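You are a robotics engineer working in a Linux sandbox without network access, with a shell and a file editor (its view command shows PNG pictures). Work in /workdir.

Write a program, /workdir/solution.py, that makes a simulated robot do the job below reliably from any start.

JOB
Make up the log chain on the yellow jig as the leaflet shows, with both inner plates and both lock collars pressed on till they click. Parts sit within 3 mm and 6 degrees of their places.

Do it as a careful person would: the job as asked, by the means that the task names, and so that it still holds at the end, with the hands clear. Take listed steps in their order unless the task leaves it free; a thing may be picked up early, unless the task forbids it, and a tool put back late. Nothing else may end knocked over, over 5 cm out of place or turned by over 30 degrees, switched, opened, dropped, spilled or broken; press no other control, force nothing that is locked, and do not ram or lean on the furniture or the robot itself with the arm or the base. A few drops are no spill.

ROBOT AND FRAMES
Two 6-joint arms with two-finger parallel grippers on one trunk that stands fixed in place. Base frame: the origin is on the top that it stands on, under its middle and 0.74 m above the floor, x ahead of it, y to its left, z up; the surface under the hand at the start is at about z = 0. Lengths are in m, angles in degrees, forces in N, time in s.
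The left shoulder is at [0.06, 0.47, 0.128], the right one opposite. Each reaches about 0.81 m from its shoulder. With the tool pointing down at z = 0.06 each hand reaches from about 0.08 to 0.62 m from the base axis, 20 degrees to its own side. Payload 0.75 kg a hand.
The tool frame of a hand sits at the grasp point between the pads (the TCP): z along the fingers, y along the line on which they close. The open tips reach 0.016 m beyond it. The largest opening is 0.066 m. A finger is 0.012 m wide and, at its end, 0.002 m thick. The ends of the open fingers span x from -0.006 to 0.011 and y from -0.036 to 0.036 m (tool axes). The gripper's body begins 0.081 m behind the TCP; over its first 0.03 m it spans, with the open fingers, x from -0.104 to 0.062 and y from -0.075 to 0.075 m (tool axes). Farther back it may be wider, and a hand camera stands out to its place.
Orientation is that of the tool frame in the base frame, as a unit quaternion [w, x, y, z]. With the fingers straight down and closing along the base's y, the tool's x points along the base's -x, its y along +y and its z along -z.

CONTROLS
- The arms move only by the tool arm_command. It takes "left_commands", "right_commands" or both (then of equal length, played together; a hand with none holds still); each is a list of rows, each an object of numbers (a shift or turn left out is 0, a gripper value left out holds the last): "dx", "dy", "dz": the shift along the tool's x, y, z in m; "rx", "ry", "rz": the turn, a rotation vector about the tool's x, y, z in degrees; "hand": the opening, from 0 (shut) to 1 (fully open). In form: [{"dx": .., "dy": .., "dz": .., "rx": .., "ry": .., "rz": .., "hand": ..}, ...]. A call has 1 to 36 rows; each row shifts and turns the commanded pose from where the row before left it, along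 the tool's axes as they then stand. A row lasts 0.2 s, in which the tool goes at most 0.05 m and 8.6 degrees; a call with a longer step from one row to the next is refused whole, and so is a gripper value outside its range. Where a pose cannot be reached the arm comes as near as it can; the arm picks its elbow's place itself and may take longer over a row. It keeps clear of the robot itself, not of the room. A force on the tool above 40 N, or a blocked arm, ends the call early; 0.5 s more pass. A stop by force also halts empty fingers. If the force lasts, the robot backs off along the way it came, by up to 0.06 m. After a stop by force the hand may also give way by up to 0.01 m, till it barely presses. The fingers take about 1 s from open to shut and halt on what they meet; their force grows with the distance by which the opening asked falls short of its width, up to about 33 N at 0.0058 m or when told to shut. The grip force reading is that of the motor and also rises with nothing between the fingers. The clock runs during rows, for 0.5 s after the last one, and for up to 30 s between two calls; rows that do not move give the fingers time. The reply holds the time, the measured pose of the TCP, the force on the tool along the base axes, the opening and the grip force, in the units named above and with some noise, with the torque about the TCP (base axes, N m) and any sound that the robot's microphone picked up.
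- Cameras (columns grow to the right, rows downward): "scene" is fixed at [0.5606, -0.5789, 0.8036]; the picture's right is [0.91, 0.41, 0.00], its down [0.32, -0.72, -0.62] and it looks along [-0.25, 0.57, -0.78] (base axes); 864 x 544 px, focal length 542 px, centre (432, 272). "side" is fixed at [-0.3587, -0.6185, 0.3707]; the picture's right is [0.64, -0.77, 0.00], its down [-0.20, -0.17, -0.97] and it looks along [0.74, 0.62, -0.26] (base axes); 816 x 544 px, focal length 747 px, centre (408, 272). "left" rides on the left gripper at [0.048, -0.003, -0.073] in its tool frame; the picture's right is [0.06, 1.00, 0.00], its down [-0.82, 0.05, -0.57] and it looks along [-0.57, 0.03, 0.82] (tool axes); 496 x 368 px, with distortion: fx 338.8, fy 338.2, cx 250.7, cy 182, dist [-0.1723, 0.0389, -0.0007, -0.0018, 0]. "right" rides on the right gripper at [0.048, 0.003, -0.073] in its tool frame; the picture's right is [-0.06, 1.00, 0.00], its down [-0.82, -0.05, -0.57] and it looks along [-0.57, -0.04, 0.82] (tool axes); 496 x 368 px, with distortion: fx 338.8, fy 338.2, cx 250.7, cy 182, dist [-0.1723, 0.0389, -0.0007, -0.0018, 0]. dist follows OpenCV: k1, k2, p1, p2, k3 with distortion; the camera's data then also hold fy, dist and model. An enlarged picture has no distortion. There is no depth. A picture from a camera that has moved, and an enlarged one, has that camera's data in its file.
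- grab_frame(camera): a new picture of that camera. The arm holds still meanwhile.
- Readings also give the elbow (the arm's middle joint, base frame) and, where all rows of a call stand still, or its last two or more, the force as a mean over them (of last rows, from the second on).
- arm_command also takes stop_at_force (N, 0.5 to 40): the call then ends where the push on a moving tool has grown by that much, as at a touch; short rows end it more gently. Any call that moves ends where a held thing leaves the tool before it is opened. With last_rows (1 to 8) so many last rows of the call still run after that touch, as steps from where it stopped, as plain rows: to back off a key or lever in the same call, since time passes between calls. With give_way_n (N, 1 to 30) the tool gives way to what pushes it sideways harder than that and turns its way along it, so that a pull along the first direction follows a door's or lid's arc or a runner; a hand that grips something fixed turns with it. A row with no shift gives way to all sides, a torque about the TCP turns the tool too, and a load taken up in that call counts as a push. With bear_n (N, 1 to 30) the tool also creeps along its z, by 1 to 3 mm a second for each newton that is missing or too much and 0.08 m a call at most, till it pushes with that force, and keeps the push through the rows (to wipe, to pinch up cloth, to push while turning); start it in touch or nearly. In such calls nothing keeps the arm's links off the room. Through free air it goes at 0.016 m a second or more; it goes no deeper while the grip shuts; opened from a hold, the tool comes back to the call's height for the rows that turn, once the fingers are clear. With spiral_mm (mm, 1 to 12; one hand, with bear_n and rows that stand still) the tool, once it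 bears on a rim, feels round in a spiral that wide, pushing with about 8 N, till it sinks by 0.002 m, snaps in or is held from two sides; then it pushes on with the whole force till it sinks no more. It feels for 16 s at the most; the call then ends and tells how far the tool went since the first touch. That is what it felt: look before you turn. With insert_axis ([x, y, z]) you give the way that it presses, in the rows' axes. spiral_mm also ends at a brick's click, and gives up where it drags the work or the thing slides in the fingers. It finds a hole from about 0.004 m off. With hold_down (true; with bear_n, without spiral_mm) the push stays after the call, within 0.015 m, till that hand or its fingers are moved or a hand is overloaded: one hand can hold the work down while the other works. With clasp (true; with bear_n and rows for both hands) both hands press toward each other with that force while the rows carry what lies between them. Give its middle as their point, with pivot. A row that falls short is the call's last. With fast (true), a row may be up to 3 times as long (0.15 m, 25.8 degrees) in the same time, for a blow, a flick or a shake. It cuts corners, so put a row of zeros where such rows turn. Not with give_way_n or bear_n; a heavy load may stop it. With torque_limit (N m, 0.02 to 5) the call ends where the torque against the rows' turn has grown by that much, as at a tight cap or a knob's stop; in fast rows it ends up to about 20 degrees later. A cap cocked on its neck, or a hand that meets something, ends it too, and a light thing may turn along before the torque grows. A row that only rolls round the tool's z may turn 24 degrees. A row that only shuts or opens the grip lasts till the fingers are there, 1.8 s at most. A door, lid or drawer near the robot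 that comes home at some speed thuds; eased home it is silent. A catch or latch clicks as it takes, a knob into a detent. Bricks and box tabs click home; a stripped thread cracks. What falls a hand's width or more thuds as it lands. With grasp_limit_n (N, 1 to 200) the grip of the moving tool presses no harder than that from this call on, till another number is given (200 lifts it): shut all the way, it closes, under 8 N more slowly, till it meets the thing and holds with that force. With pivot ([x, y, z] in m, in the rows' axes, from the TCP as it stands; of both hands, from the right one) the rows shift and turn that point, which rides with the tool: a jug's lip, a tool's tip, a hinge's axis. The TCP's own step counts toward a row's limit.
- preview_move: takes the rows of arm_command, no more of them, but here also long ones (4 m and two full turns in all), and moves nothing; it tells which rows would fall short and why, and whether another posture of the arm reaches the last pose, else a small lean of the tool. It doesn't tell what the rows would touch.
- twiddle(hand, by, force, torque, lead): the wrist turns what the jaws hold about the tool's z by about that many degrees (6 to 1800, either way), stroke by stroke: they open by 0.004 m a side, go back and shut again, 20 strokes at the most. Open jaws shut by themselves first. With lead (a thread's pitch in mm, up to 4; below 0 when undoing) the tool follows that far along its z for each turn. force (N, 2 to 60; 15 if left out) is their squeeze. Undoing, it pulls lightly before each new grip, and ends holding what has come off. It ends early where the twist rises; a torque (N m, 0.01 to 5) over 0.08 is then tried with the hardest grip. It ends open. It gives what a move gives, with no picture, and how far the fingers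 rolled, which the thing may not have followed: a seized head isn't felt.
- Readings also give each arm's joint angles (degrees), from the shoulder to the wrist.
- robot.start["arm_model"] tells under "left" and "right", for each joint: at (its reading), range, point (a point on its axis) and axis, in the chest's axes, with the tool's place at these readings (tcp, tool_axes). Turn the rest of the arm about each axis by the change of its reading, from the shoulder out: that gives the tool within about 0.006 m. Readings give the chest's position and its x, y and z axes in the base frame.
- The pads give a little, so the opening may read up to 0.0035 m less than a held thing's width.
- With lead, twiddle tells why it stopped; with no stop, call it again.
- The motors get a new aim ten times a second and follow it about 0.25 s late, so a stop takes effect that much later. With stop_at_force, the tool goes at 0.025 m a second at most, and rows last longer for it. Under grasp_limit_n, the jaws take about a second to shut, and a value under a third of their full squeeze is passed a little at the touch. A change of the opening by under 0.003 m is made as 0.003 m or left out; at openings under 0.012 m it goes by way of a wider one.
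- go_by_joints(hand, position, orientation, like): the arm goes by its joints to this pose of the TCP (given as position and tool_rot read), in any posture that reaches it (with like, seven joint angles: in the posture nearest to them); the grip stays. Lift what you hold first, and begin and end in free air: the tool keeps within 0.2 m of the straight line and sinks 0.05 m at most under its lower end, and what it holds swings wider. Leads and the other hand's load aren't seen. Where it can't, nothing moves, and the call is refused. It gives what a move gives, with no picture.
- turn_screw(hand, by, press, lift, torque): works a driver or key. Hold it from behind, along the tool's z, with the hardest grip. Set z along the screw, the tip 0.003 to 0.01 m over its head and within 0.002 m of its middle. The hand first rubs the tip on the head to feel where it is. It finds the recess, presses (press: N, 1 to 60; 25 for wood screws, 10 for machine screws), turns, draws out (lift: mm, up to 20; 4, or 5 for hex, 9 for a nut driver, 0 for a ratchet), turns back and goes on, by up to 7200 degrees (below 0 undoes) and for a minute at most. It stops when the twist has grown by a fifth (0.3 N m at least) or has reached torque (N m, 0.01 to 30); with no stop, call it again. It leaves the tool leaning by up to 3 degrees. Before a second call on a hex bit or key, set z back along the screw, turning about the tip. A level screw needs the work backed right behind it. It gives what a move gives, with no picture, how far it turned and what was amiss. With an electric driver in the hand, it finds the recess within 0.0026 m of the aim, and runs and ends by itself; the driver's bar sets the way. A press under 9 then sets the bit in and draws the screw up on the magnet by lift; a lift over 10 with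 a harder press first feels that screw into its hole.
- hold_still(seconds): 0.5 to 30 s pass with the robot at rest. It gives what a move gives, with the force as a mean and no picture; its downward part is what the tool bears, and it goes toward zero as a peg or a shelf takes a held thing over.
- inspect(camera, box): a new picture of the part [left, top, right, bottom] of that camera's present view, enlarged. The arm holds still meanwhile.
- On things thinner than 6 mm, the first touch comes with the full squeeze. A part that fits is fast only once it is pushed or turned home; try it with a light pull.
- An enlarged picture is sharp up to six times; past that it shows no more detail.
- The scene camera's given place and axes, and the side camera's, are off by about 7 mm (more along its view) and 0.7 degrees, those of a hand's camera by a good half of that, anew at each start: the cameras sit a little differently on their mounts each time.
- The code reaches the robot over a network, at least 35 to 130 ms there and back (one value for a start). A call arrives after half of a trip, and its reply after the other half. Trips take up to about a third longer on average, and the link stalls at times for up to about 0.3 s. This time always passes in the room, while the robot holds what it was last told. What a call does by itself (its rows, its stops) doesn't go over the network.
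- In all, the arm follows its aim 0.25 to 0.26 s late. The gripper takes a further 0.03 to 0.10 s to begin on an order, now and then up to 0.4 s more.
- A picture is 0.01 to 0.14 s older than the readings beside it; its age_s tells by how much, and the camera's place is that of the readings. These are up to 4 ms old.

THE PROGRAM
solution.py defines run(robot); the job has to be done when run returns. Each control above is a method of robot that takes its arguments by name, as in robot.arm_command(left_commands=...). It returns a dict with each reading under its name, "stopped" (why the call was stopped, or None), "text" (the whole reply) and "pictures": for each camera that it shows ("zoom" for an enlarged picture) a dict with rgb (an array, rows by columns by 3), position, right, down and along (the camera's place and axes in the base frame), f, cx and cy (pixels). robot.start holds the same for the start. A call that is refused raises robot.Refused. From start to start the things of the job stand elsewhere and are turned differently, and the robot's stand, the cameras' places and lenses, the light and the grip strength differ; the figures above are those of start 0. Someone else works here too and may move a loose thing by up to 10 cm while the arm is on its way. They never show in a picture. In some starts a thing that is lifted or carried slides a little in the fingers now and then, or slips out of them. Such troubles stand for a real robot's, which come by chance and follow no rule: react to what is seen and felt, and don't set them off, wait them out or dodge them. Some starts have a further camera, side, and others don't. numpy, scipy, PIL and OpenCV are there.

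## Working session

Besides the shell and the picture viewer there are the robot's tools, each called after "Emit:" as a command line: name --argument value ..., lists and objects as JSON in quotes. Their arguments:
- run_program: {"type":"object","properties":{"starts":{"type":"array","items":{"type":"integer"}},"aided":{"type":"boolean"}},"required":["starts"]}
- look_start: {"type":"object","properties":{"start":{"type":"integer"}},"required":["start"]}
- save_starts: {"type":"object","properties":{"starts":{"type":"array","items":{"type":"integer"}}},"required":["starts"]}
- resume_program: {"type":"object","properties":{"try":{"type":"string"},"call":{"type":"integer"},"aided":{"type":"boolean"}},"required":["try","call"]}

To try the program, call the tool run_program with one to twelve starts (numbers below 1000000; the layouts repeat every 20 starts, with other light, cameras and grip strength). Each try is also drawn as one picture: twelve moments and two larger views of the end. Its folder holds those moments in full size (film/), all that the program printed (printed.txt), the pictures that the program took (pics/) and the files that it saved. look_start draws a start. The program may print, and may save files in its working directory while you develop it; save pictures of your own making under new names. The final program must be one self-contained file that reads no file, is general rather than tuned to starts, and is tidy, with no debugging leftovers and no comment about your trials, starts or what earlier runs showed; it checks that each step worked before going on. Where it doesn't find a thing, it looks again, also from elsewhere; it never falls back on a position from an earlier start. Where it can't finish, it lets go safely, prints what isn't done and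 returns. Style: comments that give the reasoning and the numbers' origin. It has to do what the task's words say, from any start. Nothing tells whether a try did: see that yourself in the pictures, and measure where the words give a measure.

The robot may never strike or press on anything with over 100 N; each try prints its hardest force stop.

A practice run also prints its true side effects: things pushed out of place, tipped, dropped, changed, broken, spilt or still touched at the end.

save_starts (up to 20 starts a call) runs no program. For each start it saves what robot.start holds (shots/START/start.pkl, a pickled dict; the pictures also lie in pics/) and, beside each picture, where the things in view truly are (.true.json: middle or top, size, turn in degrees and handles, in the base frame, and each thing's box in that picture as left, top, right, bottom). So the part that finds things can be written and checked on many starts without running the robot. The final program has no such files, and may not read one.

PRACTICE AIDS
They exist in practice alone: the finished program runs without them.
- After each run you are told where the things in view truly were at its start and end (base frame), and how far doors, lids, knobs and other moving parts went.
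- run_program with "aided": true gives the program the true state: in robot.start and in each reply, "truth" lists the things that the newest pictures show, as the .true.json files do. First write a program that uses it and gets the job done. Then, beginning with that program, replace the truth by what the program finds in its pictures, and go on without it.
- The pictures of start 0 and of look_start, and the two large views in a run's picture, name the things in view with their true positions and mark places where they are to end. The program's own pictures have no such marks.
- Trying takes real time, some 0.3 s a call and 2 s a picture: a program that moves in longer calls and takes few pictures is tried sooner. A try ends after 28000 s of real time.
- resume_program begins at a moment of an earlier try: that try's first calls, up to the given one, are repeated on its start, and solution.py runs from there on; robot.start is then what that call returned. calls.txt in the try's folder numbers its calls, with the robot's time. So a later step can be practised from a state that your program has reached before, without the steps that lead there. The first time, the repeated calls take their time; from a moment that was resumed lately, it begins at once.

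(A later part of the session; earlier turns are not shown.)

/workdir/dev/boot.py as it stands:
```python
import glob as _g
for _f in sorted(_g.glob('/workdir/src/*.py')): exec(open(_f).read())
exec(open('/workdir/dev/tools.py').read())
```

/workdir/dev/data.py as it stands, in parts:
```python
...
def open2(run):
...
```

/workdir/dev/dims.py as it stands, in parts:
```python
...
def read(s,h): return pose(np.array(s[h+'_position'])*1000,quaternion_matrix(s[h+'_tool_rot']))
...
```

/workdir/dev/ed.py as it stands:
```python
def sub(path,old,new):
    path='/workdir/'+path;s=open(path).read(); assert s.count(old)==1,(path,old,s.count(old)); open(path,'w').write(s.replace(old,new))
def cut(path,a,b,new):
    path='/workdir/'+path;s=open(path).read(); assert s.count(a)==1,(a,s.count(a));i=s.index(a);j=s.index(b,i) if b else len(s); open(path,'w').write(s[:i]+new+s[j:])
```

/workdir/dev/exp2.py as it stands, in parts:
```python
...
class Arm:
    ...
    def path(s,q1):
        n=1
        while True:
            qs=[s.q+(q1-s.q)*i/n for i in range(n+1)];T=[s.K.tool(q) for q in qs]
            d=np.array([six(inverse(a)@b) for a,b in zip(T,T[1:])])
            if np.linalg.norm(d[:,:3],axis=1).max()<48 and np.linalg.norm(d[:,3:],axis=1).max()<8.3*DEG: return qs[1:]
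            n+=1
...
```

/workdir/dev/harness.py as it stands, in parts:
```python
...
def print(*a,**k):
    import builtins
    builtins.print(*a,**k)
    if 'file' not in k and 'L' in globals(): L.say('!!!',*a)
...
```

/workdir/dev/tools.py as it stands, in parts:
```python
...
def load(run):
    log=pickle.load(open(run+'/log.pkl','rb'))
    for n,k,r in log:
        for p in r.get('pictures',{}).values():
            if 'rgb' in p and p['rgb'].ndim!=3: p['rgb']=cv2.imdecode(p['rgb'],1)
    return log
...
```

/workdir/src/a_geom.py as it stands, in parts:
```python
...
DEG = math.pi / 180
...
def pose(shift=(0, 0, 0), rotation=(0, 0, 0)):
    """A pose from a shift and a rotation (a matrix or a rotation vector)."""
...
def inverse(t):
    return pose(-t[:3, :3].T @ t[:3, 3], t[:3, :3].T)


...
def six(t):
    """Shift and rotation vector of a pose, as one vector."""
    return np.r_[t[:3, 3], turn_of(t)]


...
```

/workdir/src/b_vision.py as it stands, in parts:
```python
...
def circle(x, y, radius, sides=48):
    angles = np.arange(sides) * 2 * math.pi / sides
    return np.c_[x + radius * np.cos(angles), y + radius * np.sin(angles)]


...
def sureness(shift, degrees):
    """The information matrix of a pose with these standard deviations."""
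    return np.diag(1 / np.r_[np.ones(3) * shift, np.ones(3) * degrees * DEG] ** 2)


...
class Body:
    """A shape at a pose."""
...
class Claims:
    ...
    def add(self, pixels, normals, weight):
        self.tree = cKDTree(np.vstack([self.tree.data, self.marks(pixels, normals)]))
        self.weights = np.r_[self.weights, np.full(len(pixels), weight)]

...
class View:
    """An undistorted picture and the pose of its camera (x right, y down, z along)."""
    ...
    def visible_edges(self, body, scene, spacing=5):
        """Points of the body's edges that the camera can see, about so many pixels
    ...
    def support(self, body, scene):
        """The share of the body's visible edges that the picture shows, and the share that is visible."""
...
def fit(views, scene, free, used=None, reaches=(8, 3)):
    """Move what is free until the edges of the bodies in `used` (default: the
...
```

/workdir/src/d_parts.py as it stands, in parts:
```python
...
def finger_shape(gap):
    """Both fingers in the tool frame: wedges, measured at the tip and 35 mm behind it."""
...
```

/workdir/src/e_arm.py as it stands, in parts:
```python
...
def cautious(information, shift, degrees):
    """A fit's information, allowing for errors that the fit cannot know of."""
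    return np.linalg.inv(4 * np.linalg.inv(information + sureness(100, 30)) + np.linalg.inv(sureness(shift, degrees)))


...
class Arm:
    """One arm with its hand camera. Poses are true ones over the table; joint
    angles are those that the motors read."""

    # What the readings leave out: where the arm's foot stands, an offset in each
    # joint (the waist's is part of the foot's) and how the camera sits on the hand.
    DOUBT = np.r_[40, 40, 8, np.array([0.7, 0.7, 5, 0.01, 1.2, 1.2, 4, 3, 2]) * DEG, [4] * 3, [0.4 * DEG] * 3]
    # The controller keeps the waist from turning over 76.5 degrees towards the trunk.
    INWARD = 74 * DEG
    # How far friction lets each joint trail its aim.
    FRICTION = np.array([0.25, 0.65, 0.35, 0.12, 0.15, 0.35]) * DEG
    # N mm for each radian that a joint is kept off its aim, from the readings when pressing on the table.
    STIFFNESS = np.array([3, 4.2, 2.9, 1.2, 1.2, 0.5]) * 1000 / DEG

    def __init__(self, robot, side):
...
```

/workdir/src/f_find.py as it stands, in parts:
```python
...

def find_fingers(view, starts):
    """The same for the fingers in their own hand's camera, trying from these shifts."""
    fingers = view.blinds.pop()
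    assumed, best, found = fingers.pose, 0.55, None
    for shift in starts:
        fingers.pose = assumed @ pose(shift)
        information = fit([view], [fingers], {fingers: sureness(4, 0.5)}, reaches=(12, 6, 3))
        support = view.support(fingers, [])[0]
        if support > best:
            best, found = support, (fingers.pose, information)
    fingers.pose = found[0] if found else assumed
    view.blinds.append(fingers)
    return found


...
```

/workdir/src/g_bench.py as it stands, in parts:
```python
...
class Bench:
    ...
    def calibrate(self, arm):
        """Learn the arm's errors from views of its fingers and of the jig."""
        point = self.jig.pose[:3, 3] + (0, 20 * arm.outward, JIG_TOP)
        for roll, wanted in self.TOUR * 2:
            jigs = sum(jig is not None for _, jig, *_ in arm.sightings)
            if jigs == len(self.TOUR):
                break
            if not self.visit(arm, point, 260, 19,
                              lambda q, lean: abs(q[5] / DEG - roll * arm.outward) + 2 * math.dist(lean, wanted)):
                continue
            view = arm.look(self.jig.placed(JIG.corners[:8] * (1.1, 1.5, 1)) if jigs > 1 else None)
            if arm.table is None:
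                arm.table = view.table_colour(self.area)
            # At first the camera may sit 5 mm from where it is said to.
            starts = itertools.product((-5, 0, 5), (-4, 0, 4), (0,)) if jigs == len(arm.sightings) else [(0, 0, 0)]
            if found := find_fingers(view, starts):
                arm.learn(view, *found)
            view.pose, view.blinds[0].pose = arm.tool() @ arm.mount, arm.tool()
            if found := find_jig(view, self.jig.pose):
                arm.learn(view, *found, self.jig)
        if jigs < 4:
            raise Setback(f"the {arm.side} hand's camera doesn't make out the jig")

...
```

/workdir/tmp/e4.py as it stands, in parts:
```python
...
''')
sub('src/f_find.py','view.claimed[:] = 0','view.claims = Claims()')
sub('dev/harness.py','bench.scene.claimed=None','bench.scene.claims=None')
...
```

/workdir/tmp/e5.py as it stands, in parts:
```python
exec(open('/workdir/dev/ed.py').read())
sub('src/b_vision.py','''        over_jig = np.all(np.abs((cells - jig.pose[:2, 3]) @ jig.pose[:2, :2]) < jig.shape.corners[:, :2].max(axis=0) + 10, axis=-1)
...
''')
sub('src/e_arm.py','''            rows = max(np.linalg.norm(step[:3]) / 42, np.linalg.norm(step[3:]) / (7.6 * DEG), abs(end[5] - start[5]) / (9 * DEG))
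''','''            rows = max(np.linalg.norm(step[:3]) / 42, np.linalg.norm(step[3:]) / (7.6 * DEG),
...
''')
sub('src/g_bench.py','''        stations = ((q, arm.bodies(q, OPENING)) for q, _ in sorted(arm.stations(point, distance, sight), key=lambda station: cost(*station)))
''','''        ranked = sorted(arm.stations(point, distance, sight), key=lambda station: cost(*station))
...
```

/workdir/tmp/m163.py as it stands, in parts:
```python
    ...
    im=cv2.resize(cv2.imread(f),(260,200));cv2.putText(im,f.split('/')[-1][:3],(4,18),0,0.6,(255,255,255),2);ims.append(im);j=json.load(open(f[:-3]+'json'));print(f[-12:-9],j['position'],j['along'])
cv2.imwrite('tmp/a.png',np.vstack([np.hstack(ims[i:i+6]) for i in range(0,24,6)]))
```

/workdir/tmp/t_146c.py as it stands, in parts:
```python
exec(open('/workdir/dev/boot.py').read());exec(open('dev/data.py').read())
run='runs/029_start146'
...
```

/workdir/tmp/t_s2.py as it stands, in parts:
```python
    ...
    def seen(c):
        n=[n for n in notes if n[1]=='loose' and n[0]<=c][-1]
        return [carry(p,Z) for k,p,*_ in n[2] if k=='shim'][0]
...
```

Emit:
run_program --starts '[333316]' --aided true

```text
start 333316: the program ran to its end; ended at 1034 s after 597 calls; force stops 0; side effects: none; picture: runs/032_start333316/film.png
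truly, at the start (base frame, m): pin link middle [0.26, 0.312, 0.029], turned 91.0 degrees; bush link middle [0.148, -0.013, 0.017], turned 31.0 degrees; chain roller middle [0.248, -0.042, 0.013], turned -48.0 degrees; chain roller middle [0.379, 0.238, 0.013], turned 21.0 degrees; brass shim middle [0.476, 0.17, 0.001], turned 5.0 degrees; bush link middle [0.482, 0.298, 0.017], turned 59.0 degrees; chain roller middle [0.198, -0.096, 0.013], turned 145.0 degrees; chain roller middle [0.468, -0.097, 0.013], turned -176.0 degrees; brass shim middle [0.188, 0.136, 0.001], turned 65.0 degrees; spur plate middle [0.534, -0.203, 0.002], turned -96.0 degrees; inner plate middle [0.306, -0.203, 0.014], turned -91.0 degrees; lock collar middle [0.413, 0.147, 0.006], turned 143.0 degrees; inner plate middle [0.381, -0.21, 0.014], turned -95.0 degrees; lock collar middle [0.449, -0.007, 0.006], turned -126.0 degrees; sanding arbor middle [0.305, -0.38, 0.061], turned -90.0 degrees; pilot drill middle [0.305, -0.44, 0.059], turned 90.0 degrees
truly, at the end (base frame, m): pin link middle [0.355, 0.025, 0.041], turned 90.0 degrees; bush link middle [0.355, -0.041, 0.033], turned 91.0 degrees; chain roller middle [0.354, 0.124, 0.033], turned 25.0 degrees; chain roller middle [0.355, 0.057, 0.033], turned 6.0 degrees; brass shim middle [0.476, 0.17, 0.001], turned 5.0 degrees; bush link middle [0.355, 0.091, 0.033], turned 91.0 degrees; chain roller middle [0.356, -0.075, 0.033], turned 118.0 degrees; chain roller middle [0.355, -0.009, 0.033], turned -158.0 degrees; brass shim middle [0.188, 0.136, 0.001], turned 65.0 degrees; spur plate middle [0.534, -0.203, 0.002], turned -96.0 degrees; inner plate middle [0.355, -0.041, 0.049], turned -90.0 degrees; lock collar middle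 [0.413, 0.147, 0.006], turned 143.0 degrees; inner plate middle [0.265, -0.002, 0.002], turned -100.0 degrees; lock collar middle [0.449, -0.007, 0.006], turned -126.0 degrees; pilot drill middle [0.305, -0.44, 0.059], turned 90.0 degrees; thumb screw middle [0.305, -0.49, 0.034], turned 90.0 degrees
inner plate: the fingers landed on something, 10 mm too high
inner plate: the fingers landed on something, 9 mm too high
inner plate: the fingers landed on something, 10 mm too high
inner plate: it can't be taken where it lies
inner plate: the fingers landed on something, 10 mm too high
inner plate: the fingers landed on something, 10 mm too high
inner plate: the fingers landed on something, 10 mm too high
inner plate: it isn't where it was
inner plate: the fingers landed on something, 10 mm too high
inner plate: the fingers landed on something, 9 mm too high
inner plate: the fingers landed on something, 9 mm too high
inner plate: it isn't where it was
inner plate: the fingers landed on something, 10 mm too high
inner plate: the fingers landed on something, 10 mm too high
inner plate: the fingers landed on something, 9 mm too high
inner plate: it isn't where it was
inner plate: the fingers landed on something, 10 mm too high
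inner plate: the fingers landed on something, 10 mm too high
inner plate: the fingers landed on something, 10 mm too high
inner plate: it isn't where it was
Giving up: it isn't where it was. Not done: inner plate, shim, spur plate, lock collar.
real 2351 cpu 155
```

```bash
cd /workdir; R=runs/032_start333316; n=$(grep -n "advance inner plate 1" $R/trace.txt | head -1 | cut -d: -f1); grep -E "calibrated" $R/trace.txt; sed -n "$((n-32)),$((n+62))p" $R/trace.txt | cut -c1-210
```

```text
39 41s calibrated left 11 4.56
83 88s calibrated right 18 1.25
321 465s  chain 0.45 [0.66 0.92 0.  ] drift [-0.2  -0.43  0.67] [-0.15 -0.28  0.09]
321 465s  verify 0.68 [-0.34 -0.14 -0.  ] [-0.    0.   -0.14]
321 465s === advance inner plate 2
321 465s grip 0.04 right [ 290. -210.   13.] lean 0 partlean 0 gap 41.60 tips 7.81 q [ 49.  25. 102.  -2.  52. -43.] cpu 0.02
323 467s  close [('inner ', 0.76, 365.4, -217.9, 14.0, 0), ('inner ', 0.61, 290.1, -211.4, 14.0, 0)]
323 467s grip 0.04 right [ 290. -211.   14.] lean 0 partlean 0 gap 41.60 tips 9.00 q [ 49.  25. 102.  -2.  53. -43.] cpu 0.01
326 475s  settle 0.70
327 475s  last look [ 0.13 -0.3   0.05]
329 478s  lower short -1.45 miss 0.41 F [ 0.2 -0.2  1.3]
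330 479s  gap 0 -> 31.10 32.90
332 481s  in hand 0.85 [ 4.4  -0.02  9.76] [ -0.41   0.52 -57.29] gap 31.10
332 481s placing (np.float64(0.02), array([339., -50.,  47.]))
334 486s  settle 1.39
335 486s  in hand 0.83 [ 4.4  -0.02  9.76] [ -0.41   0.52 -57.29] gap 31.10
335 486s  chain 0.69 [0.7  0.69 0.  ] drift [-0.01 -0.46  0.42] [-0.03  0.03  0.  ]
335 486s  sight off [ 1.56  0.96 26.19  1.42  0.95 26.06]
339 500s  settle 0.08
340 500s  in hand 0.67 [ 4.4  -0.02  9.76] [ -0.41   0.52 -57.29] gap 31.10
340 500s  chain 0.65 [0.73 0.71 0.  ] drift [ 0.05 -0.47  0.52] [-0.    0.03  0.03]
340 500s  sight off [ 0.01  0.11  7.6  -0.05  0.11  7.61]
344 504s  lower short 0.81 miss 0.57 F [-1.3 -0.1  6.5]
345 505s  gap 38.60 -> 39.10 0.00
349 509s  chain 0.62 [0.78 0.   0.  ] drift [-0.18 -0.58  0.28] [-0.07 -0.06  0.11]
349 509s  verify 0.63 [-0.42  0.6   0.  ] [-0.   -0.   -0.48]
349 509s === advance inner plate 2
349 509s press with right lean 0
351 514s  settle 1.47
352 514s  chain 0.67 [0.   0.   0.74] drift [-0.38 -0.26  0.07] [0.04 0.03 0.04]
353 517s  settle 0.21
354 519s  lower short 0.03 miss 0.31 F [0.1 0.2 2. ]
358 521s   ## None ['heard: snap']
358 522s  pressed True at [-0.1  -0.32 -1.17] F [-1.1  0.4 20.1]
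359 524s === advance inner plate 1
359 524s grip 3.52 right [ 365. -218.   14.] lean 0 partlean 0 gap 41.60 tips 9.00 q [ 40.  32.  90.  -2.  57. -47.] cpu 0.10
362 526s  close [('inner ', 0.59, 365.1, -218.2, 14.0, 0)]
362 526s grip 3.52 right [ 365. -218.   14.] lean 0 partlean 0 gap 41.60 tips 9.00 q [ 40.  32.  90.  -2.  57. -47.] cpu 0.09
365 534s  settle 0.63
366 534s  last look [ 0.14 -0.17 -0.15]
367 536s  lower short -0.92 miss 0.71 F [-0.7 -0.3  2. ]
368 537s  gap 0 -> 31.10 33.30
370 539s  in hand 0.85 [ 3.44 -0.02 10.46] [ -0.11   0.2  -57.3 ] gap 31.10
370 539s placing None
370 539s spot [265. -17.  16.] 0 cpu 0.19
372 544s  settle 1.25
374 547s  lower short 1.23 miss 1.37 F [-0.3 -0.2  8.5]
375 548s  gap 38.60 -> 39.00 0.10
376 550s === advance inner plate 1
376 550s grip 0.03 left [265. -20.   2.] lean 0 partlean 0 gap 41.60 tips 0.00 q [-64.  56.  52.  -3.  72.  33.] cpu 0.01
380 559s  close [('inner ', 0.7, 261.2, -17.9, 2.0, 0)]
380 559s grip 0.03 left [261. -18.   2.] lean 0 partlean 0 gap 41.60 tips -0.00 q [-64.  55.  54.  -3.  72.  32.] cpu 0.01
383 566s  settle 1.06
384 566s  last look [-2.53  0.79 -0.23]
385 568s  settle 0.62
386 570s  lower short 10.13 miss 0.60 F [-0.3  3.5 16.2]
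386 570s !!! inner plate: the fingers landed on something, 10 mm too high
387 573s === advance inner plate 1
387 573s grip 0.22 left [259. -17.   2.] lean 0 partlean 0 gap 41.60 tips -0.00 q [ -64.   53.   57.   -3.   70. -148.] cpu 0.01
389 578s  close [('inner ', 0.76, 263.6, -16.1, 2.0, 0)]
389 578s grip 0.22 left [264. -16.   2.] lean 0 partlean 0 gap 41.60 tips 0.00 q [ -64.   53.   57.   -3.   70. -147.] cpu 0.01
392 585s  settle 0.37
393 585s  last look [1.1  1.82 0.53]
395 590s  settle 0.37
396 592s  lower short 9.49 miss 0.29 F [-1.2  4.3 15.8]
396 592s !!! inner plate: the fingers landed on something, 9 mm too high
397 594s === advance inner plate 1
397 594s grip 0.94 left [265. -14.   3.] lean 1 partlean 1 gap 41.60 tips 0.00 q [-64.  55.  52.  -4.  71.  32.] cpu 0.02
399 600s  close [('inner ', 0.69, 260.8, -17.7, 2.0, 0)]
399 600s grip 0.94 left [261. -18.   2.] lean 0 partlean 0 gap 41.60 tips 0.00 q [-65.  57.  50.  -3.  73.  31.] cpu 0.02
402 607s  settle 0.90
403 607s  last look [-2.47  0.41  0.17]
404 609s  settle 0.88
405 611s  lower short 9.72 miss 0.86 F [ 0.7  2.4 15.4]
405 611s !!! inner plate: the fingers landed on something, 10 mm too high
406 614s === advance inner plate 1
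406 614s grip 0.94 left [258. -17.   2.] lean 0 partlean 0 gap 41.60 tips 0.00 q [-64.  53.  58.  -3.  70.  33.] cpu 0.03
409 622s  close [('inner ', 0.76, 266.7, -20.2, 2.0, 0)]
409 622s draw inner plate [267. -20.   2.] 0 3.92 right lean 0 [-21.65  12.5    0.  ] cpu 2.71
412 632s  settle 0.91
415 635s  lower short 0.71 miss 0.55 F [-0.9  2.1  8.5]
418 640s  wiped [247.6  -11.99  32.96]
420 642s  close [('inner ', 0.76, 257.4, -15.6, 2.0, 0)]
420 642s !!! inner plate: it can't be taken where it lies
421 645s === advance inner plate 1
421 645s grip 0.94 left [257. -16.   2.] lean 0 partlean 0 gap 41.60 tips -0.00 q [-64.  52.  59.  -3.  69.  33.] cpu 0.03
424 653s  close [('inner ', 0.71, 252.2, -13.3, 2.0, 0)]
424 653s grip 0.94 left [252. -13.   2.] lean 0 partlean 0 gap 41.60 tips 0.00 q [-65.  51.  60.  -3.  69.  32.] cpu 0.02
426 657s  settle 1.02
427 657s  last look [-2.04  0.66  0.05]
429 662s  settle 0.81
430 664s  lower short 10.09 miss 0.89 F [-0.5  3.7 16.9]
430 664s !!! inner plate: the fingers landed on something, 10 mm too high
431 666s === advance inner plate 1
431 666s grip 1.13 left [250. -13.   2.] lean 0 partlean 0 gap 41.60 tips 0.00 q [ -64.   50.   63.   -3.   67. -147.] cpu 0.03
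433 672s  close [('inner ', 0.75, 254.5, -11.2, 2.0, 0)]
433 672s grip 1.13 left [254. -11.   2.] lean 0 partlean 0 gap 41.60 tips -0.00 q [ -64.   50.   63.   -3.   67. -147.] cpu 0.02
```

```bash
cd /workdir; grep -h calibrated runs/02[4-9]*/trace.txt runs/02[0-3]*/trace.txt | awk '{print $5}' | sort | uniq -c; grep -H calibrated runs/02[0-9]*/trace.txt | awk '$5<17 || $6>3' ; cat > tmp/t_cal.py <<'EOF'
exec(open('/workdir/dev/boot.py').read());exec(open('dev/data.py').read())
np.set_printoptions(precision=2,suppress=True,linewidth=200)
run='runs/032_start333316'
log,notes,V,jig=open2(run)
for n in notes:
    if n[1]=='errors': e=n[3];print(n[2],e[:3],e[3:12]/DEG,e[12:15],e[15:]/DEG)
L=[n for n in notes if n[1]=='look' and n[2]=='left'][:9]+[n for n in notes if n[1]=='look' and n[0] in (380,384,393)]
ims=[]
for n in L:
    v=V[n[0]];f=v.blinds.pop();s=380/v.size[0];im=cv2.resize(v.rgb,None,fx=s,fy=s)
    for x,y in v.visible_edges(f,[],3)[1]*s: cv2.circle(im,(int(x),int(y)),1,(0,255,0),-1)
    im=cv2.resize(im,(380,290));cv2.putText(im,'%d %.2f'%(n[0],v.support(f,[])[0]),(5,20),0,0.7,(255,255,255),2);ims.append(im)
cv2.imwrite('tmp/a.png',np.vstack([np.hstack(ims[i:i+4]) for i in range(0,12,4)])[...,::-1])
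EOF
OPENBLAS_NUM_THREADS=1 python3 tmp/t_cal.py
```

```text
      1 15
     10 16
     25 17
    123 18
      1 19
runs/020_start25/trace.txt:24 34s calibrated left 16 1.84
runs/020_start37/trace.txt:24 34s calibrated left 16 1.47
runs/020_start37/trace.txt:57 80s calibrated right 15 1.63
runs/022_start42/trace.txt:37 39s calibrated left 16 1.90
runs/022_start44/trace.txt:38 38s calibrated left 16 1.18
runs/026_start114/trace.txt:35 39s calibrated left 16 1.71
runs/026_start116/trace.txt:33 36s calibrated left 16 1.36
runs/026_start121/trace.txt:47 37s calibrated left 16 1.83
runs/028_start139/trace.txt:53 41s calibrated left 16 1.44
runs/029_start146/trace.txt:73 83s calibrated right 16 1.49
runs/029_start148/trace.txt:39 37s calibrated left 16 1.38
left [-8.55  0.32 14.79] [ 1.01  0.39 -2.53 -0.   -0.39  0.28  3.19 -1.14  0.82] [ 1.34 -3.18 -3.25] [ 0.22  0.87 -0.43]
right [-11.96 -10.47   0.57] [ 0.1   0.02 -0.24 -0.   -0.25  0.45  1.61  0.06  1.81] [ 0.12  0.53 -7.66] [ 0.22 -0.02  0.47]
```

View /workdir/tmp/a.png

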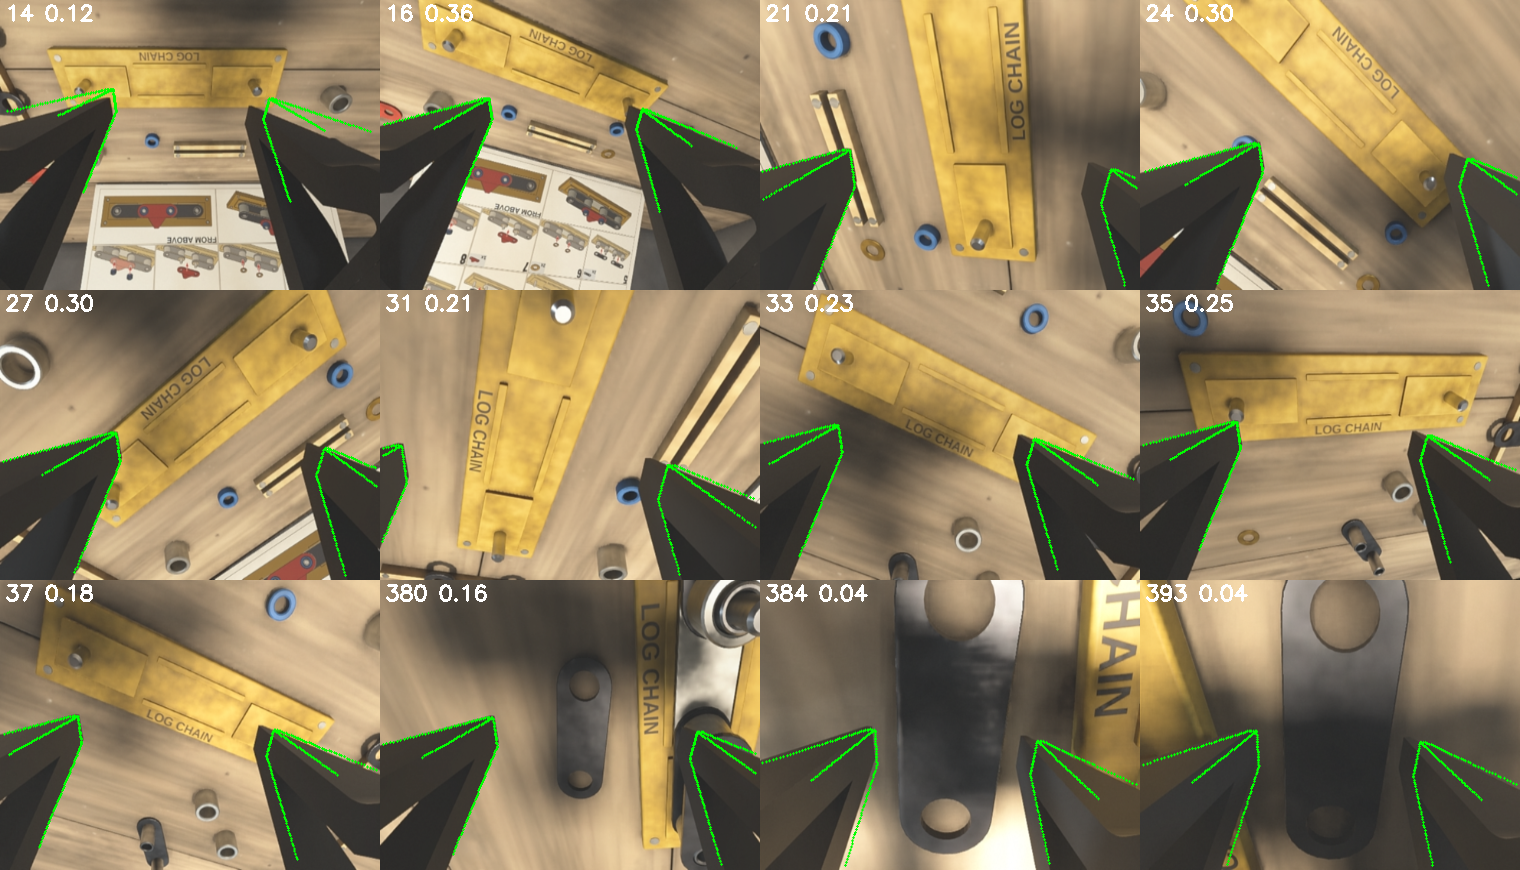

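```bash
cd /workdir; cat > tmp/mk_fing.py <<'EOF'
exec(open('/workdir/dev/boot.py').read());exec(open('dev/data.py').read())
np.set_printoptions(precision=2,suppress=True,linewidth=200)
out=[];E=[];seen=set()
for run in sorted(glob.glob('runs/032*')+glob.glob('runs/02[0-46-9]_*')):
    if not os.path.exists(run+'/notes.pkl') or run.split('_')[1] in seen: continue
    notes=pickle.load(open(run+'/notes.pkl','rb'));er=[n for n in notes if n[1]=='errors']
    if len(er)<2: continue
    seen.add(run.split('_')[1]);log=load(run)
    class R: start=log[0][2]
    for n in er:
        a=Arm(R,n[2]);e=n[3];E.append(np.r_[e[12:15],e[15:]/DEG,e[:3],e[3:12]/DEG])
        L=[m for m in notes if m[1]=='look' and m[2]==n[2] and m[0]<=n[0]]
        pics=[dict(log[m[0]][2]['pictures']['zoom']) for m in L[:4]]
        for p in pics: p['rgb']=cv2.imencode('.png',p['rgb'])[1]
        out.append(dict(run=run[5:],side=n[2],given=a.given_mount,errors=e,pics=pics,gaps=[m[5] for m in L[:4]]))
pickle.dump(out,open('tmp/fing.pkl','wb'));E=np.array(E)
print(len(E));print('mean',E.mean(0));print('std',E.std(0));print('min',E.min(0));print('max',E.max(0))
EOF
sed -i '1i import os' tmp/mk_fing.py; OPENBLAS_NUM_THREADS=1 timeout 560 python3 tmp/mk_fing.py
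```

```text
156
mean [ 0.13 -0.92 -0.83 -0.12 -0.01 -0.   -1.97 -0.31 -0.37  0.05 -0.09  0.07  0.   -0.1   0.02 -0.32  0.39  0.46]
std [ 2.13  2.36  4.46  0.24  0.26  0.24 11.54  6.85  1.47  0.2   0.26  1.2   0.    0.19  0.29  2.71  1.07  2.  ]
min [ -5.32  -6.8  -13.77  -0.84  -0.71  -0.49 -44.99 -22.12  -2.71  -0.46  -0.65  -3.38  -0.    -0.78  -0.63  -6.22  -1.97  -5.04]
max [ 4.83  5.07 12.71  0.47  0.87  0.57 42.15 16.89 14.79  1.01  0.42  3.61  0.    0.4   0.93  5.36  2.67  3.98]
```

```bash
cd /workdir; cat > tmp/t_fing.py <<'EOF'
exec(open('/workdir/dev/boot.py').read());exec(open('dev/data.py').read())
np.set_printoptions(precision=2,suppress=True,linewidth=200)
C=pickle.load(open('tmp/fing.pkl','rb'))
def one(c):
    res=[]
    for p,gap in list(zip(c['pics'],c['gaps']))[:2]:
        v=View(dict(p,rgb=cv2.imdecode(p['rgb'],1)),c['given']);R=[]
        for s in itertools.product((-4,0,4),(-4,0,4),(-16,-8,0,8,16)):
            f=Body(finger_shape(round(gap,1)),pose(c['given'][:3,:3]@s))
            fit([v],[f],{f:sureness(4,0.5)},reaches=(12,6,3));R.append((v.support(f,[])[0],six(inverse(c['given'])@inverse(f.pose)@c['given'])[:3]))
        R.sort(key=lambda r:-r[0]);b=R[0];far=[r for r in R if np.linalg.norm(r[1]-b[1])>4]
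        res.append(np.r_[b[0],b[1]-c['errors'][12:15],far[0][0] if far else 0,sum(np.linalg.norm(r[1]-b[1])<2 for r in R),c['errors'][14]])
    return res
if __name__=='__main__':
    import multiprocessing as mp
    t=time.time();R=np.array(mp.Pool(2).map(one,C,4));print(time.time()-t)
    print(np.percentile(R.reshape(-1,7),[0,1,5,50,95,99,100],axis=0))
    for c,r in zip(C,R):
        if np.abs(r[:,1:4]).max()>2.5 or r[:,0].min()<0.62 or (r[:,0]-r[:,4]).min()<0.1: print(c['run'],c['side'],r.ravel())
EOF
sed -i '1i import time' tmp/t_fing.py; OPENBLAS_NUM_THREADS=1 timeout 560 python3 tmp/t_fing.py
```

```text
70.76434445381165
[[  0.5   -0.58  -0.01  -8.68   0.38   2.   -13.77]
 [  0.54  -0.42   0.03   0.02   0.43   4.   -11.17]
 [  0.62  -0.27   0.1    0.05   0.47   5.    -7.6 ]
 [  0.77   0.     0.23   0.11   0.57   9.    -0.41]
 [  0.87   0.26   0.36   0.21   0.64  13.     6.86]
 [  0.88   0.38   0.45   0.24   0.66  14.    10.15]
 [  0.89   4.16   2.09   0.27   0.67  15.    12.71]]
020_start24 right [ 0.73 -0.01  0.21  0.14  0.63 11.   -3.64  0.7   0.    0.25  0.13  0.61 10.   -3.64]
020_start25 right [ 0.71 -0.04  0.27  0.09  0.5   8.   -4.9   0.58  0.07  0.36  0.09  0.43  5.   -4.9 ]
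020_start34 right [ 0.77  0.1   0.15  0.22  0.6   9.   -3.66  0.64  0.22  0.21  0.15  0.55  9.   -3.66]
020_start35 right [ 0.81  0.05  0.24  0.14  0.58  9.    2.6   0.7   0.21  0.16  0.11  0.62 11.    2.6 ]
020_start37 right [ 0.6   0.08  0.04  0.14  0.43 11.   -5.38  0.5   0.18  0.11  0.1   0.38  7.   -5.38]
022_start46 right [ 0.79 -0.06  0.19  0.19  0.56  9.    0.68  0.61 -0.03  0.09  0.23  0.44 10.    0.68]
022_start47 right [ 0.71  0.22  0.27  0.11  0.6   7.   -3.1   0.63  0.05  0.16  0.04  0.55  8.   -3.1 ]
024_start101 right [ 0.81 -0.07  0.23  0.24  0.55 10.    0.79  0.72  0.03  0.12  0.22  0.63 11.    0.79]
024_start102 right [ 0.71 -0.26  0.2   0.08  0.58  8.   -3.79  0.64 -0.12  0.2   0.08  0.56 10.   -3.79]
024_start103 right [ 0.76 -0.07  0.29  0.07  0.59  8.   -7.56  0.58  0.16  0.3   0.06  0.48  9.   -7.56]
024_start104 right [ 0.76 -0.12  0.31  0.07  0.65 13.   -3.99  0.6   0.11  0.19  0.14  0.54 10.   -3.99]
024_start105 left [ 0.6  -0.58  0.18  0.05  0.46  7.    1.86  0.8   0.32  0.22  0.09  0.55  6.    1.86]
024_start105 right [ 0.74 -0.29  0.26  0.25  0.58  9.   -7.55  0.68 -0.21  0.21  0.2   0.6   8.   -7.55]
024_start108 right [ 0.84 -0.04  0.25  0.07  0.61  9.    2.42  0.71  0.17  0.14  0.08  0.64  8.    2.42]
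024_start111 left [ 0.54 -0.18  0.1   0.13  0.46  7.    1.48  0.8   0.08  0.18  0.13  0.53 11.    1.48]
026_start114 right [0.77 0.22 0.22 0.2  0.53 7.   0.22 0.61 0.28 0.2  0.08 0.46 5.   0.22]
027_start122 left [ 0.54 -0.34  0.22  0.19  0.43 10.   -7.61  0.68 -0.14  0.28  0.22  0.54 12.   -7.61]
027_start124 right [ 0.74  0.    0.16  0.1   0.65 14.   -7.5   0.63  0.25 -0.    0.08  0.55 11.   -7.5 ]
027_start125 right [ 0.81 -0.23  0.22  0.15  0.61 15.   -7.22  0.74 -0.38  0.17  0.07  0.64 12.   -7.22]
027_start126 right [0.71 0.21 0.2  0.07 0.57 8.   1.04 0.52 0.31 0.22 0.06 0.41 7.   1.04]
027_start131 right [ 0.85 -0.31  0.19  0.05  0.63 15.   -2.42  0.71 -0.24  0.28  0.05  0.65 11.   -2.42]
028_start134 right [ 0.87 -0.04  0.25  0.12  0.58  8.   -8.55  0.57  0.17  0.11  0.06  0.46  7.   -8.55]
028_start137 right [ 0.85 -0.12  0.3   0.09  0.65 11.   -1.62  0.69  0.12  0.17  0.07  0.63  8.   -1.62]
028_start139 left [ 0.53 -0.43  0.23  0.02  0.45  6.    1.23  0.67 -0.07  0.28  0.06  0.53  7.    1.23]
028_start143 right [ 0.87 -0.03  0.27  0.06  0.64 12.   -1.54  0.62  0.11  0.2   0.05  0.56  9.   -1.54]
029_start150 right [ 0.82  0.1   0.15  0.2   0.59 13.   -6.05  0.64  0.24  0.03  0.17  0.58 13.   -6.05]
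029_start152 right [ 0.81 -0.17  0.2   0.09  0.63 10.   -0.43  0.61 -0.07  0.16  0.06  0.51 10.   -0.43]
029_start154 left [ 0.58  0.04  0.44  0.15  0.48  8.   -3.19  0.82  0.17  0.42  0.14  0.56  9.   -3.19]
032_start333316 left [ 0.71  4.16  2.   -8.6   0.57  4.   -3.25  0.7   4.03  2.09 -8.68  0.55  5.   -3.25]
```

```bash
cd /workdir; cat > tmp/t_fing2.py <<'EOF'
import time
exec(open('/workdir/dev/boot.py').read());exec(open('dev/data.py').read())
np.set_printoptions(precision=2,suppress=True,linewidth=200)
C=pickle.load(open('tmp/fing.pkl','rb'))
def one(c):
    res=[];e=c['errors'].copy()
    if '333316' in c['run'] and c['side']=='left': e[12:15]+=(4.1,2,-8.6)
    mount=c['given']@pose(e[12:15],e[15:])
    for p,gap in list(zip(c['pics'],c['gaps']))[2:4]:
        v=View(dict(p,rgb=cv2.imdecode(p['rgb'],1)),mount);R=[]
        for s in itertools.product((0,-4,4),(0,-4,4),(0,-16,-8,8,16)):
            f=Body(finger_shape(round(gap,1)),pose(mount[:3,:3]@s))
            I=fit([v],[f],{f:sureness(4,0.5)},reaches=(12,6,3));d=six(f.pose);R.append((v.support(f,[])[0],np.linalg.norm(d[:3]),math.sqrt(d@cautious(I,0.1,0.3)@d),v.support(f,[])[1]))
        b=max(R,key=lambda r:r[0]);res.append([*R[0],*b[:3]])
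    return res
if __name__=='__main__':
    import multiprocessing as mp
    t=time.time();R=np.array(mp.Pool(2).map(one,C,4));print(time.time()-t)
    print(np.percentile(R.reshape(-1,7),[0,1,5,50,95,99,100],axis=0))
    for c,r in zip(C,R):
        for x in r:
            if x[5]>2.5: print(c['run'],c['side'],x)
EOF
OPENBLAS_NUM_THREADS=1 timeout 560 python3 tmp/t_fing2.py
```

```text
85.5726010799408
[[ 0.5   0.01  0.28  0.42  0.5   0.01  0.28]
 [ 0.53  0.01  0.35  0.53  0.53  0.01  0.35]
 [ 0.58  0.02  0.46  0.58  0.58  0.02  0.46]
 [ 0.79  0.07  0.71  0.85  0.79  0.07  0.71]
 [ 0.88  0.2   1.15  0.97  0.88  0.2   1.16]
 [ 0.89  0.3   1.42  1.    0.89  0.3   1.4 ]
 [ 0.9   1.46 11.94  1.    0.9   1.46 11.93]]
```

```bash
cd /workdir; cat > tmp/e1.py <<'EOF'
exec(open('/workdir/dev/ed.py').read())
sub('src/f_find.py','''def find_fingers(view, starts):
    """The same for the fingers in their own hand's camera, trying from these shifts."""
    fingers = view.blinds.pop()
    assumed, best, found = fingers.pose, 0.55, None
    for shift in starts:
        fingers.pose = assumed @ pose(shift)
''','''def find_fingers(view):
    """The same for the fingers in their own hand's camera. That sits some 2.5 mm from where it is said
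    to, and twice as far along its view. The starts cover four times as much, since a fit that has caught
    just one finger rates nearly as well as the true one."""
    fingers = view.blinds.pop()
    assumed, best, found = fingers.pose, 0.5, None
    for shift in itertools.product((-8, -4, 0, 4, 8), (-8, -4, 0, 4, 8), range(-21, 22, 7)):
        fingers.pose = pose(view.pose[:3, :3] @ shift) @ assumed
''')
sub('src/g_bench.py','''            # At first the camera may sit 5 mm from where it is said to.
            starts = itertools.product((-5, 0, 5), (-4, 0, 4), (0,)) if jigs == len(arm.sightings) else [(0, 0, 0)]
            if found := find_fingers(view, starts):
''','''            if found := find_fingers(view):
''')
sub('src/e_arm.py','* DEG, [4] * 3, [0.4','* DEG, 3, 3, 6, [0.4')
EOF
python3 tmp/e1.py; cat > tmp/t_fing3.py <<'EOF'
import time
exec(open('/workdir/dev/boot.py').read());exec(open('dev/data.py').read())
np.set_printoptions(precision=2,suppress=True,linewidth=200)
C=pickle.load(open('tmp/fing.pkl','rb'))
def one(i):
    c=C[i];rng=np.random.default_rng(i);res=[];e=c['errors'].copy()
    if '333316' in c['run'] and c['side']=='left': e[12:15]+=(4.1,2,-8.6);e[15:]=0
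    mount=c['given']@pose(e[12:15],e[15:])
    for p,gap in list(zip(c['pics'],c['gaps']))[0:3:2]:
        off=rng.uniform(-1,1,3)*(10,10,22);v=View(dict(p,rgb=cv2.imdecode(p['rgb'],1)),mount@pose(off,rng.normal(0,0.35*DEG,3)));v.blinds=[Body(finger_shape(round(gap,1)),pose())]
        t=time.process_time();f=find_fingers(v);t=time.process_time()-t
        res.append([*off,*(six(inverse(mount)@inverse(f[0])@v.pose)[:3] if f else [99]*3),t])
    return res
if __name__=='__main__':
    import multiprocessing as mp
    t=time.time();R=np.array(mp.Pool(2).map(one,range(len(C)),4));print(time.time()-t)
    print(np.percentile(R.reshape(-1,7),[0,1,5,50,95,99,100],axis=0))
    for c,r in zip(C,R):
        for x in r:
            if np.abs(x[3:6]).max()>1.5: print(c['run'],c['side'],x)
EOF
OPENBLAS_NUM_THREADS=1 timeout 560 python3 tmp/t_fing3.py
```

```text
283.02854585647583
[[ -9.92  -9.99 -21.92  -1.11  -0.18  -0.28   1.06]
 [ -9.89  -9.93 -21.1   -0.62  -0.09  -0.21   1.11]
 [ -8.99  -9.05 -19.1   -0.38   0.03  -0.15   1.3 ]
 [  1.49   0.49  -1.84   0.05   0.31   0.05   1.74]
 [  9.12   9.01  19.25   0.37   0.63   0.2    2.11]
 [  9.78   9.84  21.09   0.48   0.71   0.26   2.22]
 [  9.96   9.95  21.92  99.    99.    99.     2.3 ]]
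020_start37 right [  2.23   4.73 -21.33  99.    99.    99.     2.09]
```

```bash
cd /workdir; cat runs/02[6-9]*/printed.txt runs/03[01]*/printed.txt | grep -v -E "^real|The chain" | sed -E 's/[0-9]+/N/g' | sort | uniq -c | sort -rn | head -40; for f in $(grep -l "pin link: it hasn't" runs/02[6-9]*/trace.txt); do echo $f; grep -B9 "pin link: it hasn't" $f | grep -E "verify|lower|sight|wiggle|in hand" | cut -c1-150; done
```

```text
     19 inner plate: it isn't where it was
     16 inner plate: the fingers landed on something, N mm too high
      8 pin link: it hasn't gone home
      7 roller: it isn't between the fingers
      6 shim: it isn't in its place
      6 inner plate: stopped in row N (right hand): the held thing left the tool; the commanded pose is now the measured one
      6 bush link: stopped in row N (left hand): the held thing left the tool; the commanded pose is now the measured one
      5 shim: it isn't where it was
      5 bush link: it isn't between the fingers
      4 pin link: it isn't between the fingers
      3 roller: stopped in row N (left hand): the held thing left the tool; the commanded pose is now the measured one
      3 inner plate: it isn't between the fingers
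      2 spur plate: the fingers closed to N mm
      2 spur plate: it isn't between the fingers
      2 spur plate: it can't be held over its place
      2 shim: the fingers closed to N mm
      2 shim: stopped in row N (right hand): the held thing left the tool; the commanded pose is now the measured one
      2 shim: it isn't to be made out in the fingers
      2 shim: it isn't between the fingers
      2 roller: it isn't in its place
      2 lock collar: it isn't between the fingers
      2 inner plate: stopped in row N (left hand): the held thing left the tool; the commanded pose is now the measured one
      2 inner plate: it hasn't gone home
      1 spur plate: stopped in row N (right hand): the held thing left the tool; the commanded pose is now the measured one
      1 shim: stopped in row N (left hand): the held thing left the tool; the commanded pose is now the measured one
      1 shim: no shim is to be seen
      1 shim: it stops N mm short
      1 roller: the fingers closed to N mm
      1 roller: it isn't where it was
      1 pin link: stopped in row N (left hand): the held thing left the tool; the commanded pose is now the measured one
      1 pin link: it isn't where it was
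      1 lock collar: it stops N mm short
      1 inner plate: no inner plate is to be seen
      1 inner plate: no grip is free after all
      1 inner plate: it isn't in its place
      1 bush link: the fingers closed to N mm
      1 bush link: it isn't where it was
      1 Giving up: it isn't where it was. Not done: inner plate, shim, spur plate, lock collar.
runs/026_start115/trace.txt
183 228s  in hand 0.74 [  5.44 -32.63  60.89] [  0.06  -0.4  -57.29] gap 10.10
183 228s  sight off [-0.13  0.34  7.76  0.36  0.32  7.7 ]
184 230s  lower short 3.82 miss 0.77 F [ 0.9 -2.1  9.5]
185 234s  wiggle 3 at [-2.21 -1.24  1.9 ] F [-2.5  3.   3.6]
189 238s  verify 0.74 [1.11 2.53 2.07] [ 6.2   0.19 -1.56]
runs/029_start145/trace.txt
145 201s  in hand 0.74 [ 4.65 33.02 60.74] [ -0.03   0.02 -57.3 ] gap 10.10
145 201s  sight off [ 0.3  -0.12  7.18  0.32 -0.12  7.32]
147 204s  lower short 3.76 miss 1.30 F [ 2.7 -2.4  9.1]
148 207s  wiggle 3 at [-2.08 -1.36  1.42] F [-1.6 -0.3  2.4]
152 211s  verify 0.78 [1.   2.58 2.57] [6.24 0.12 0.05]
```

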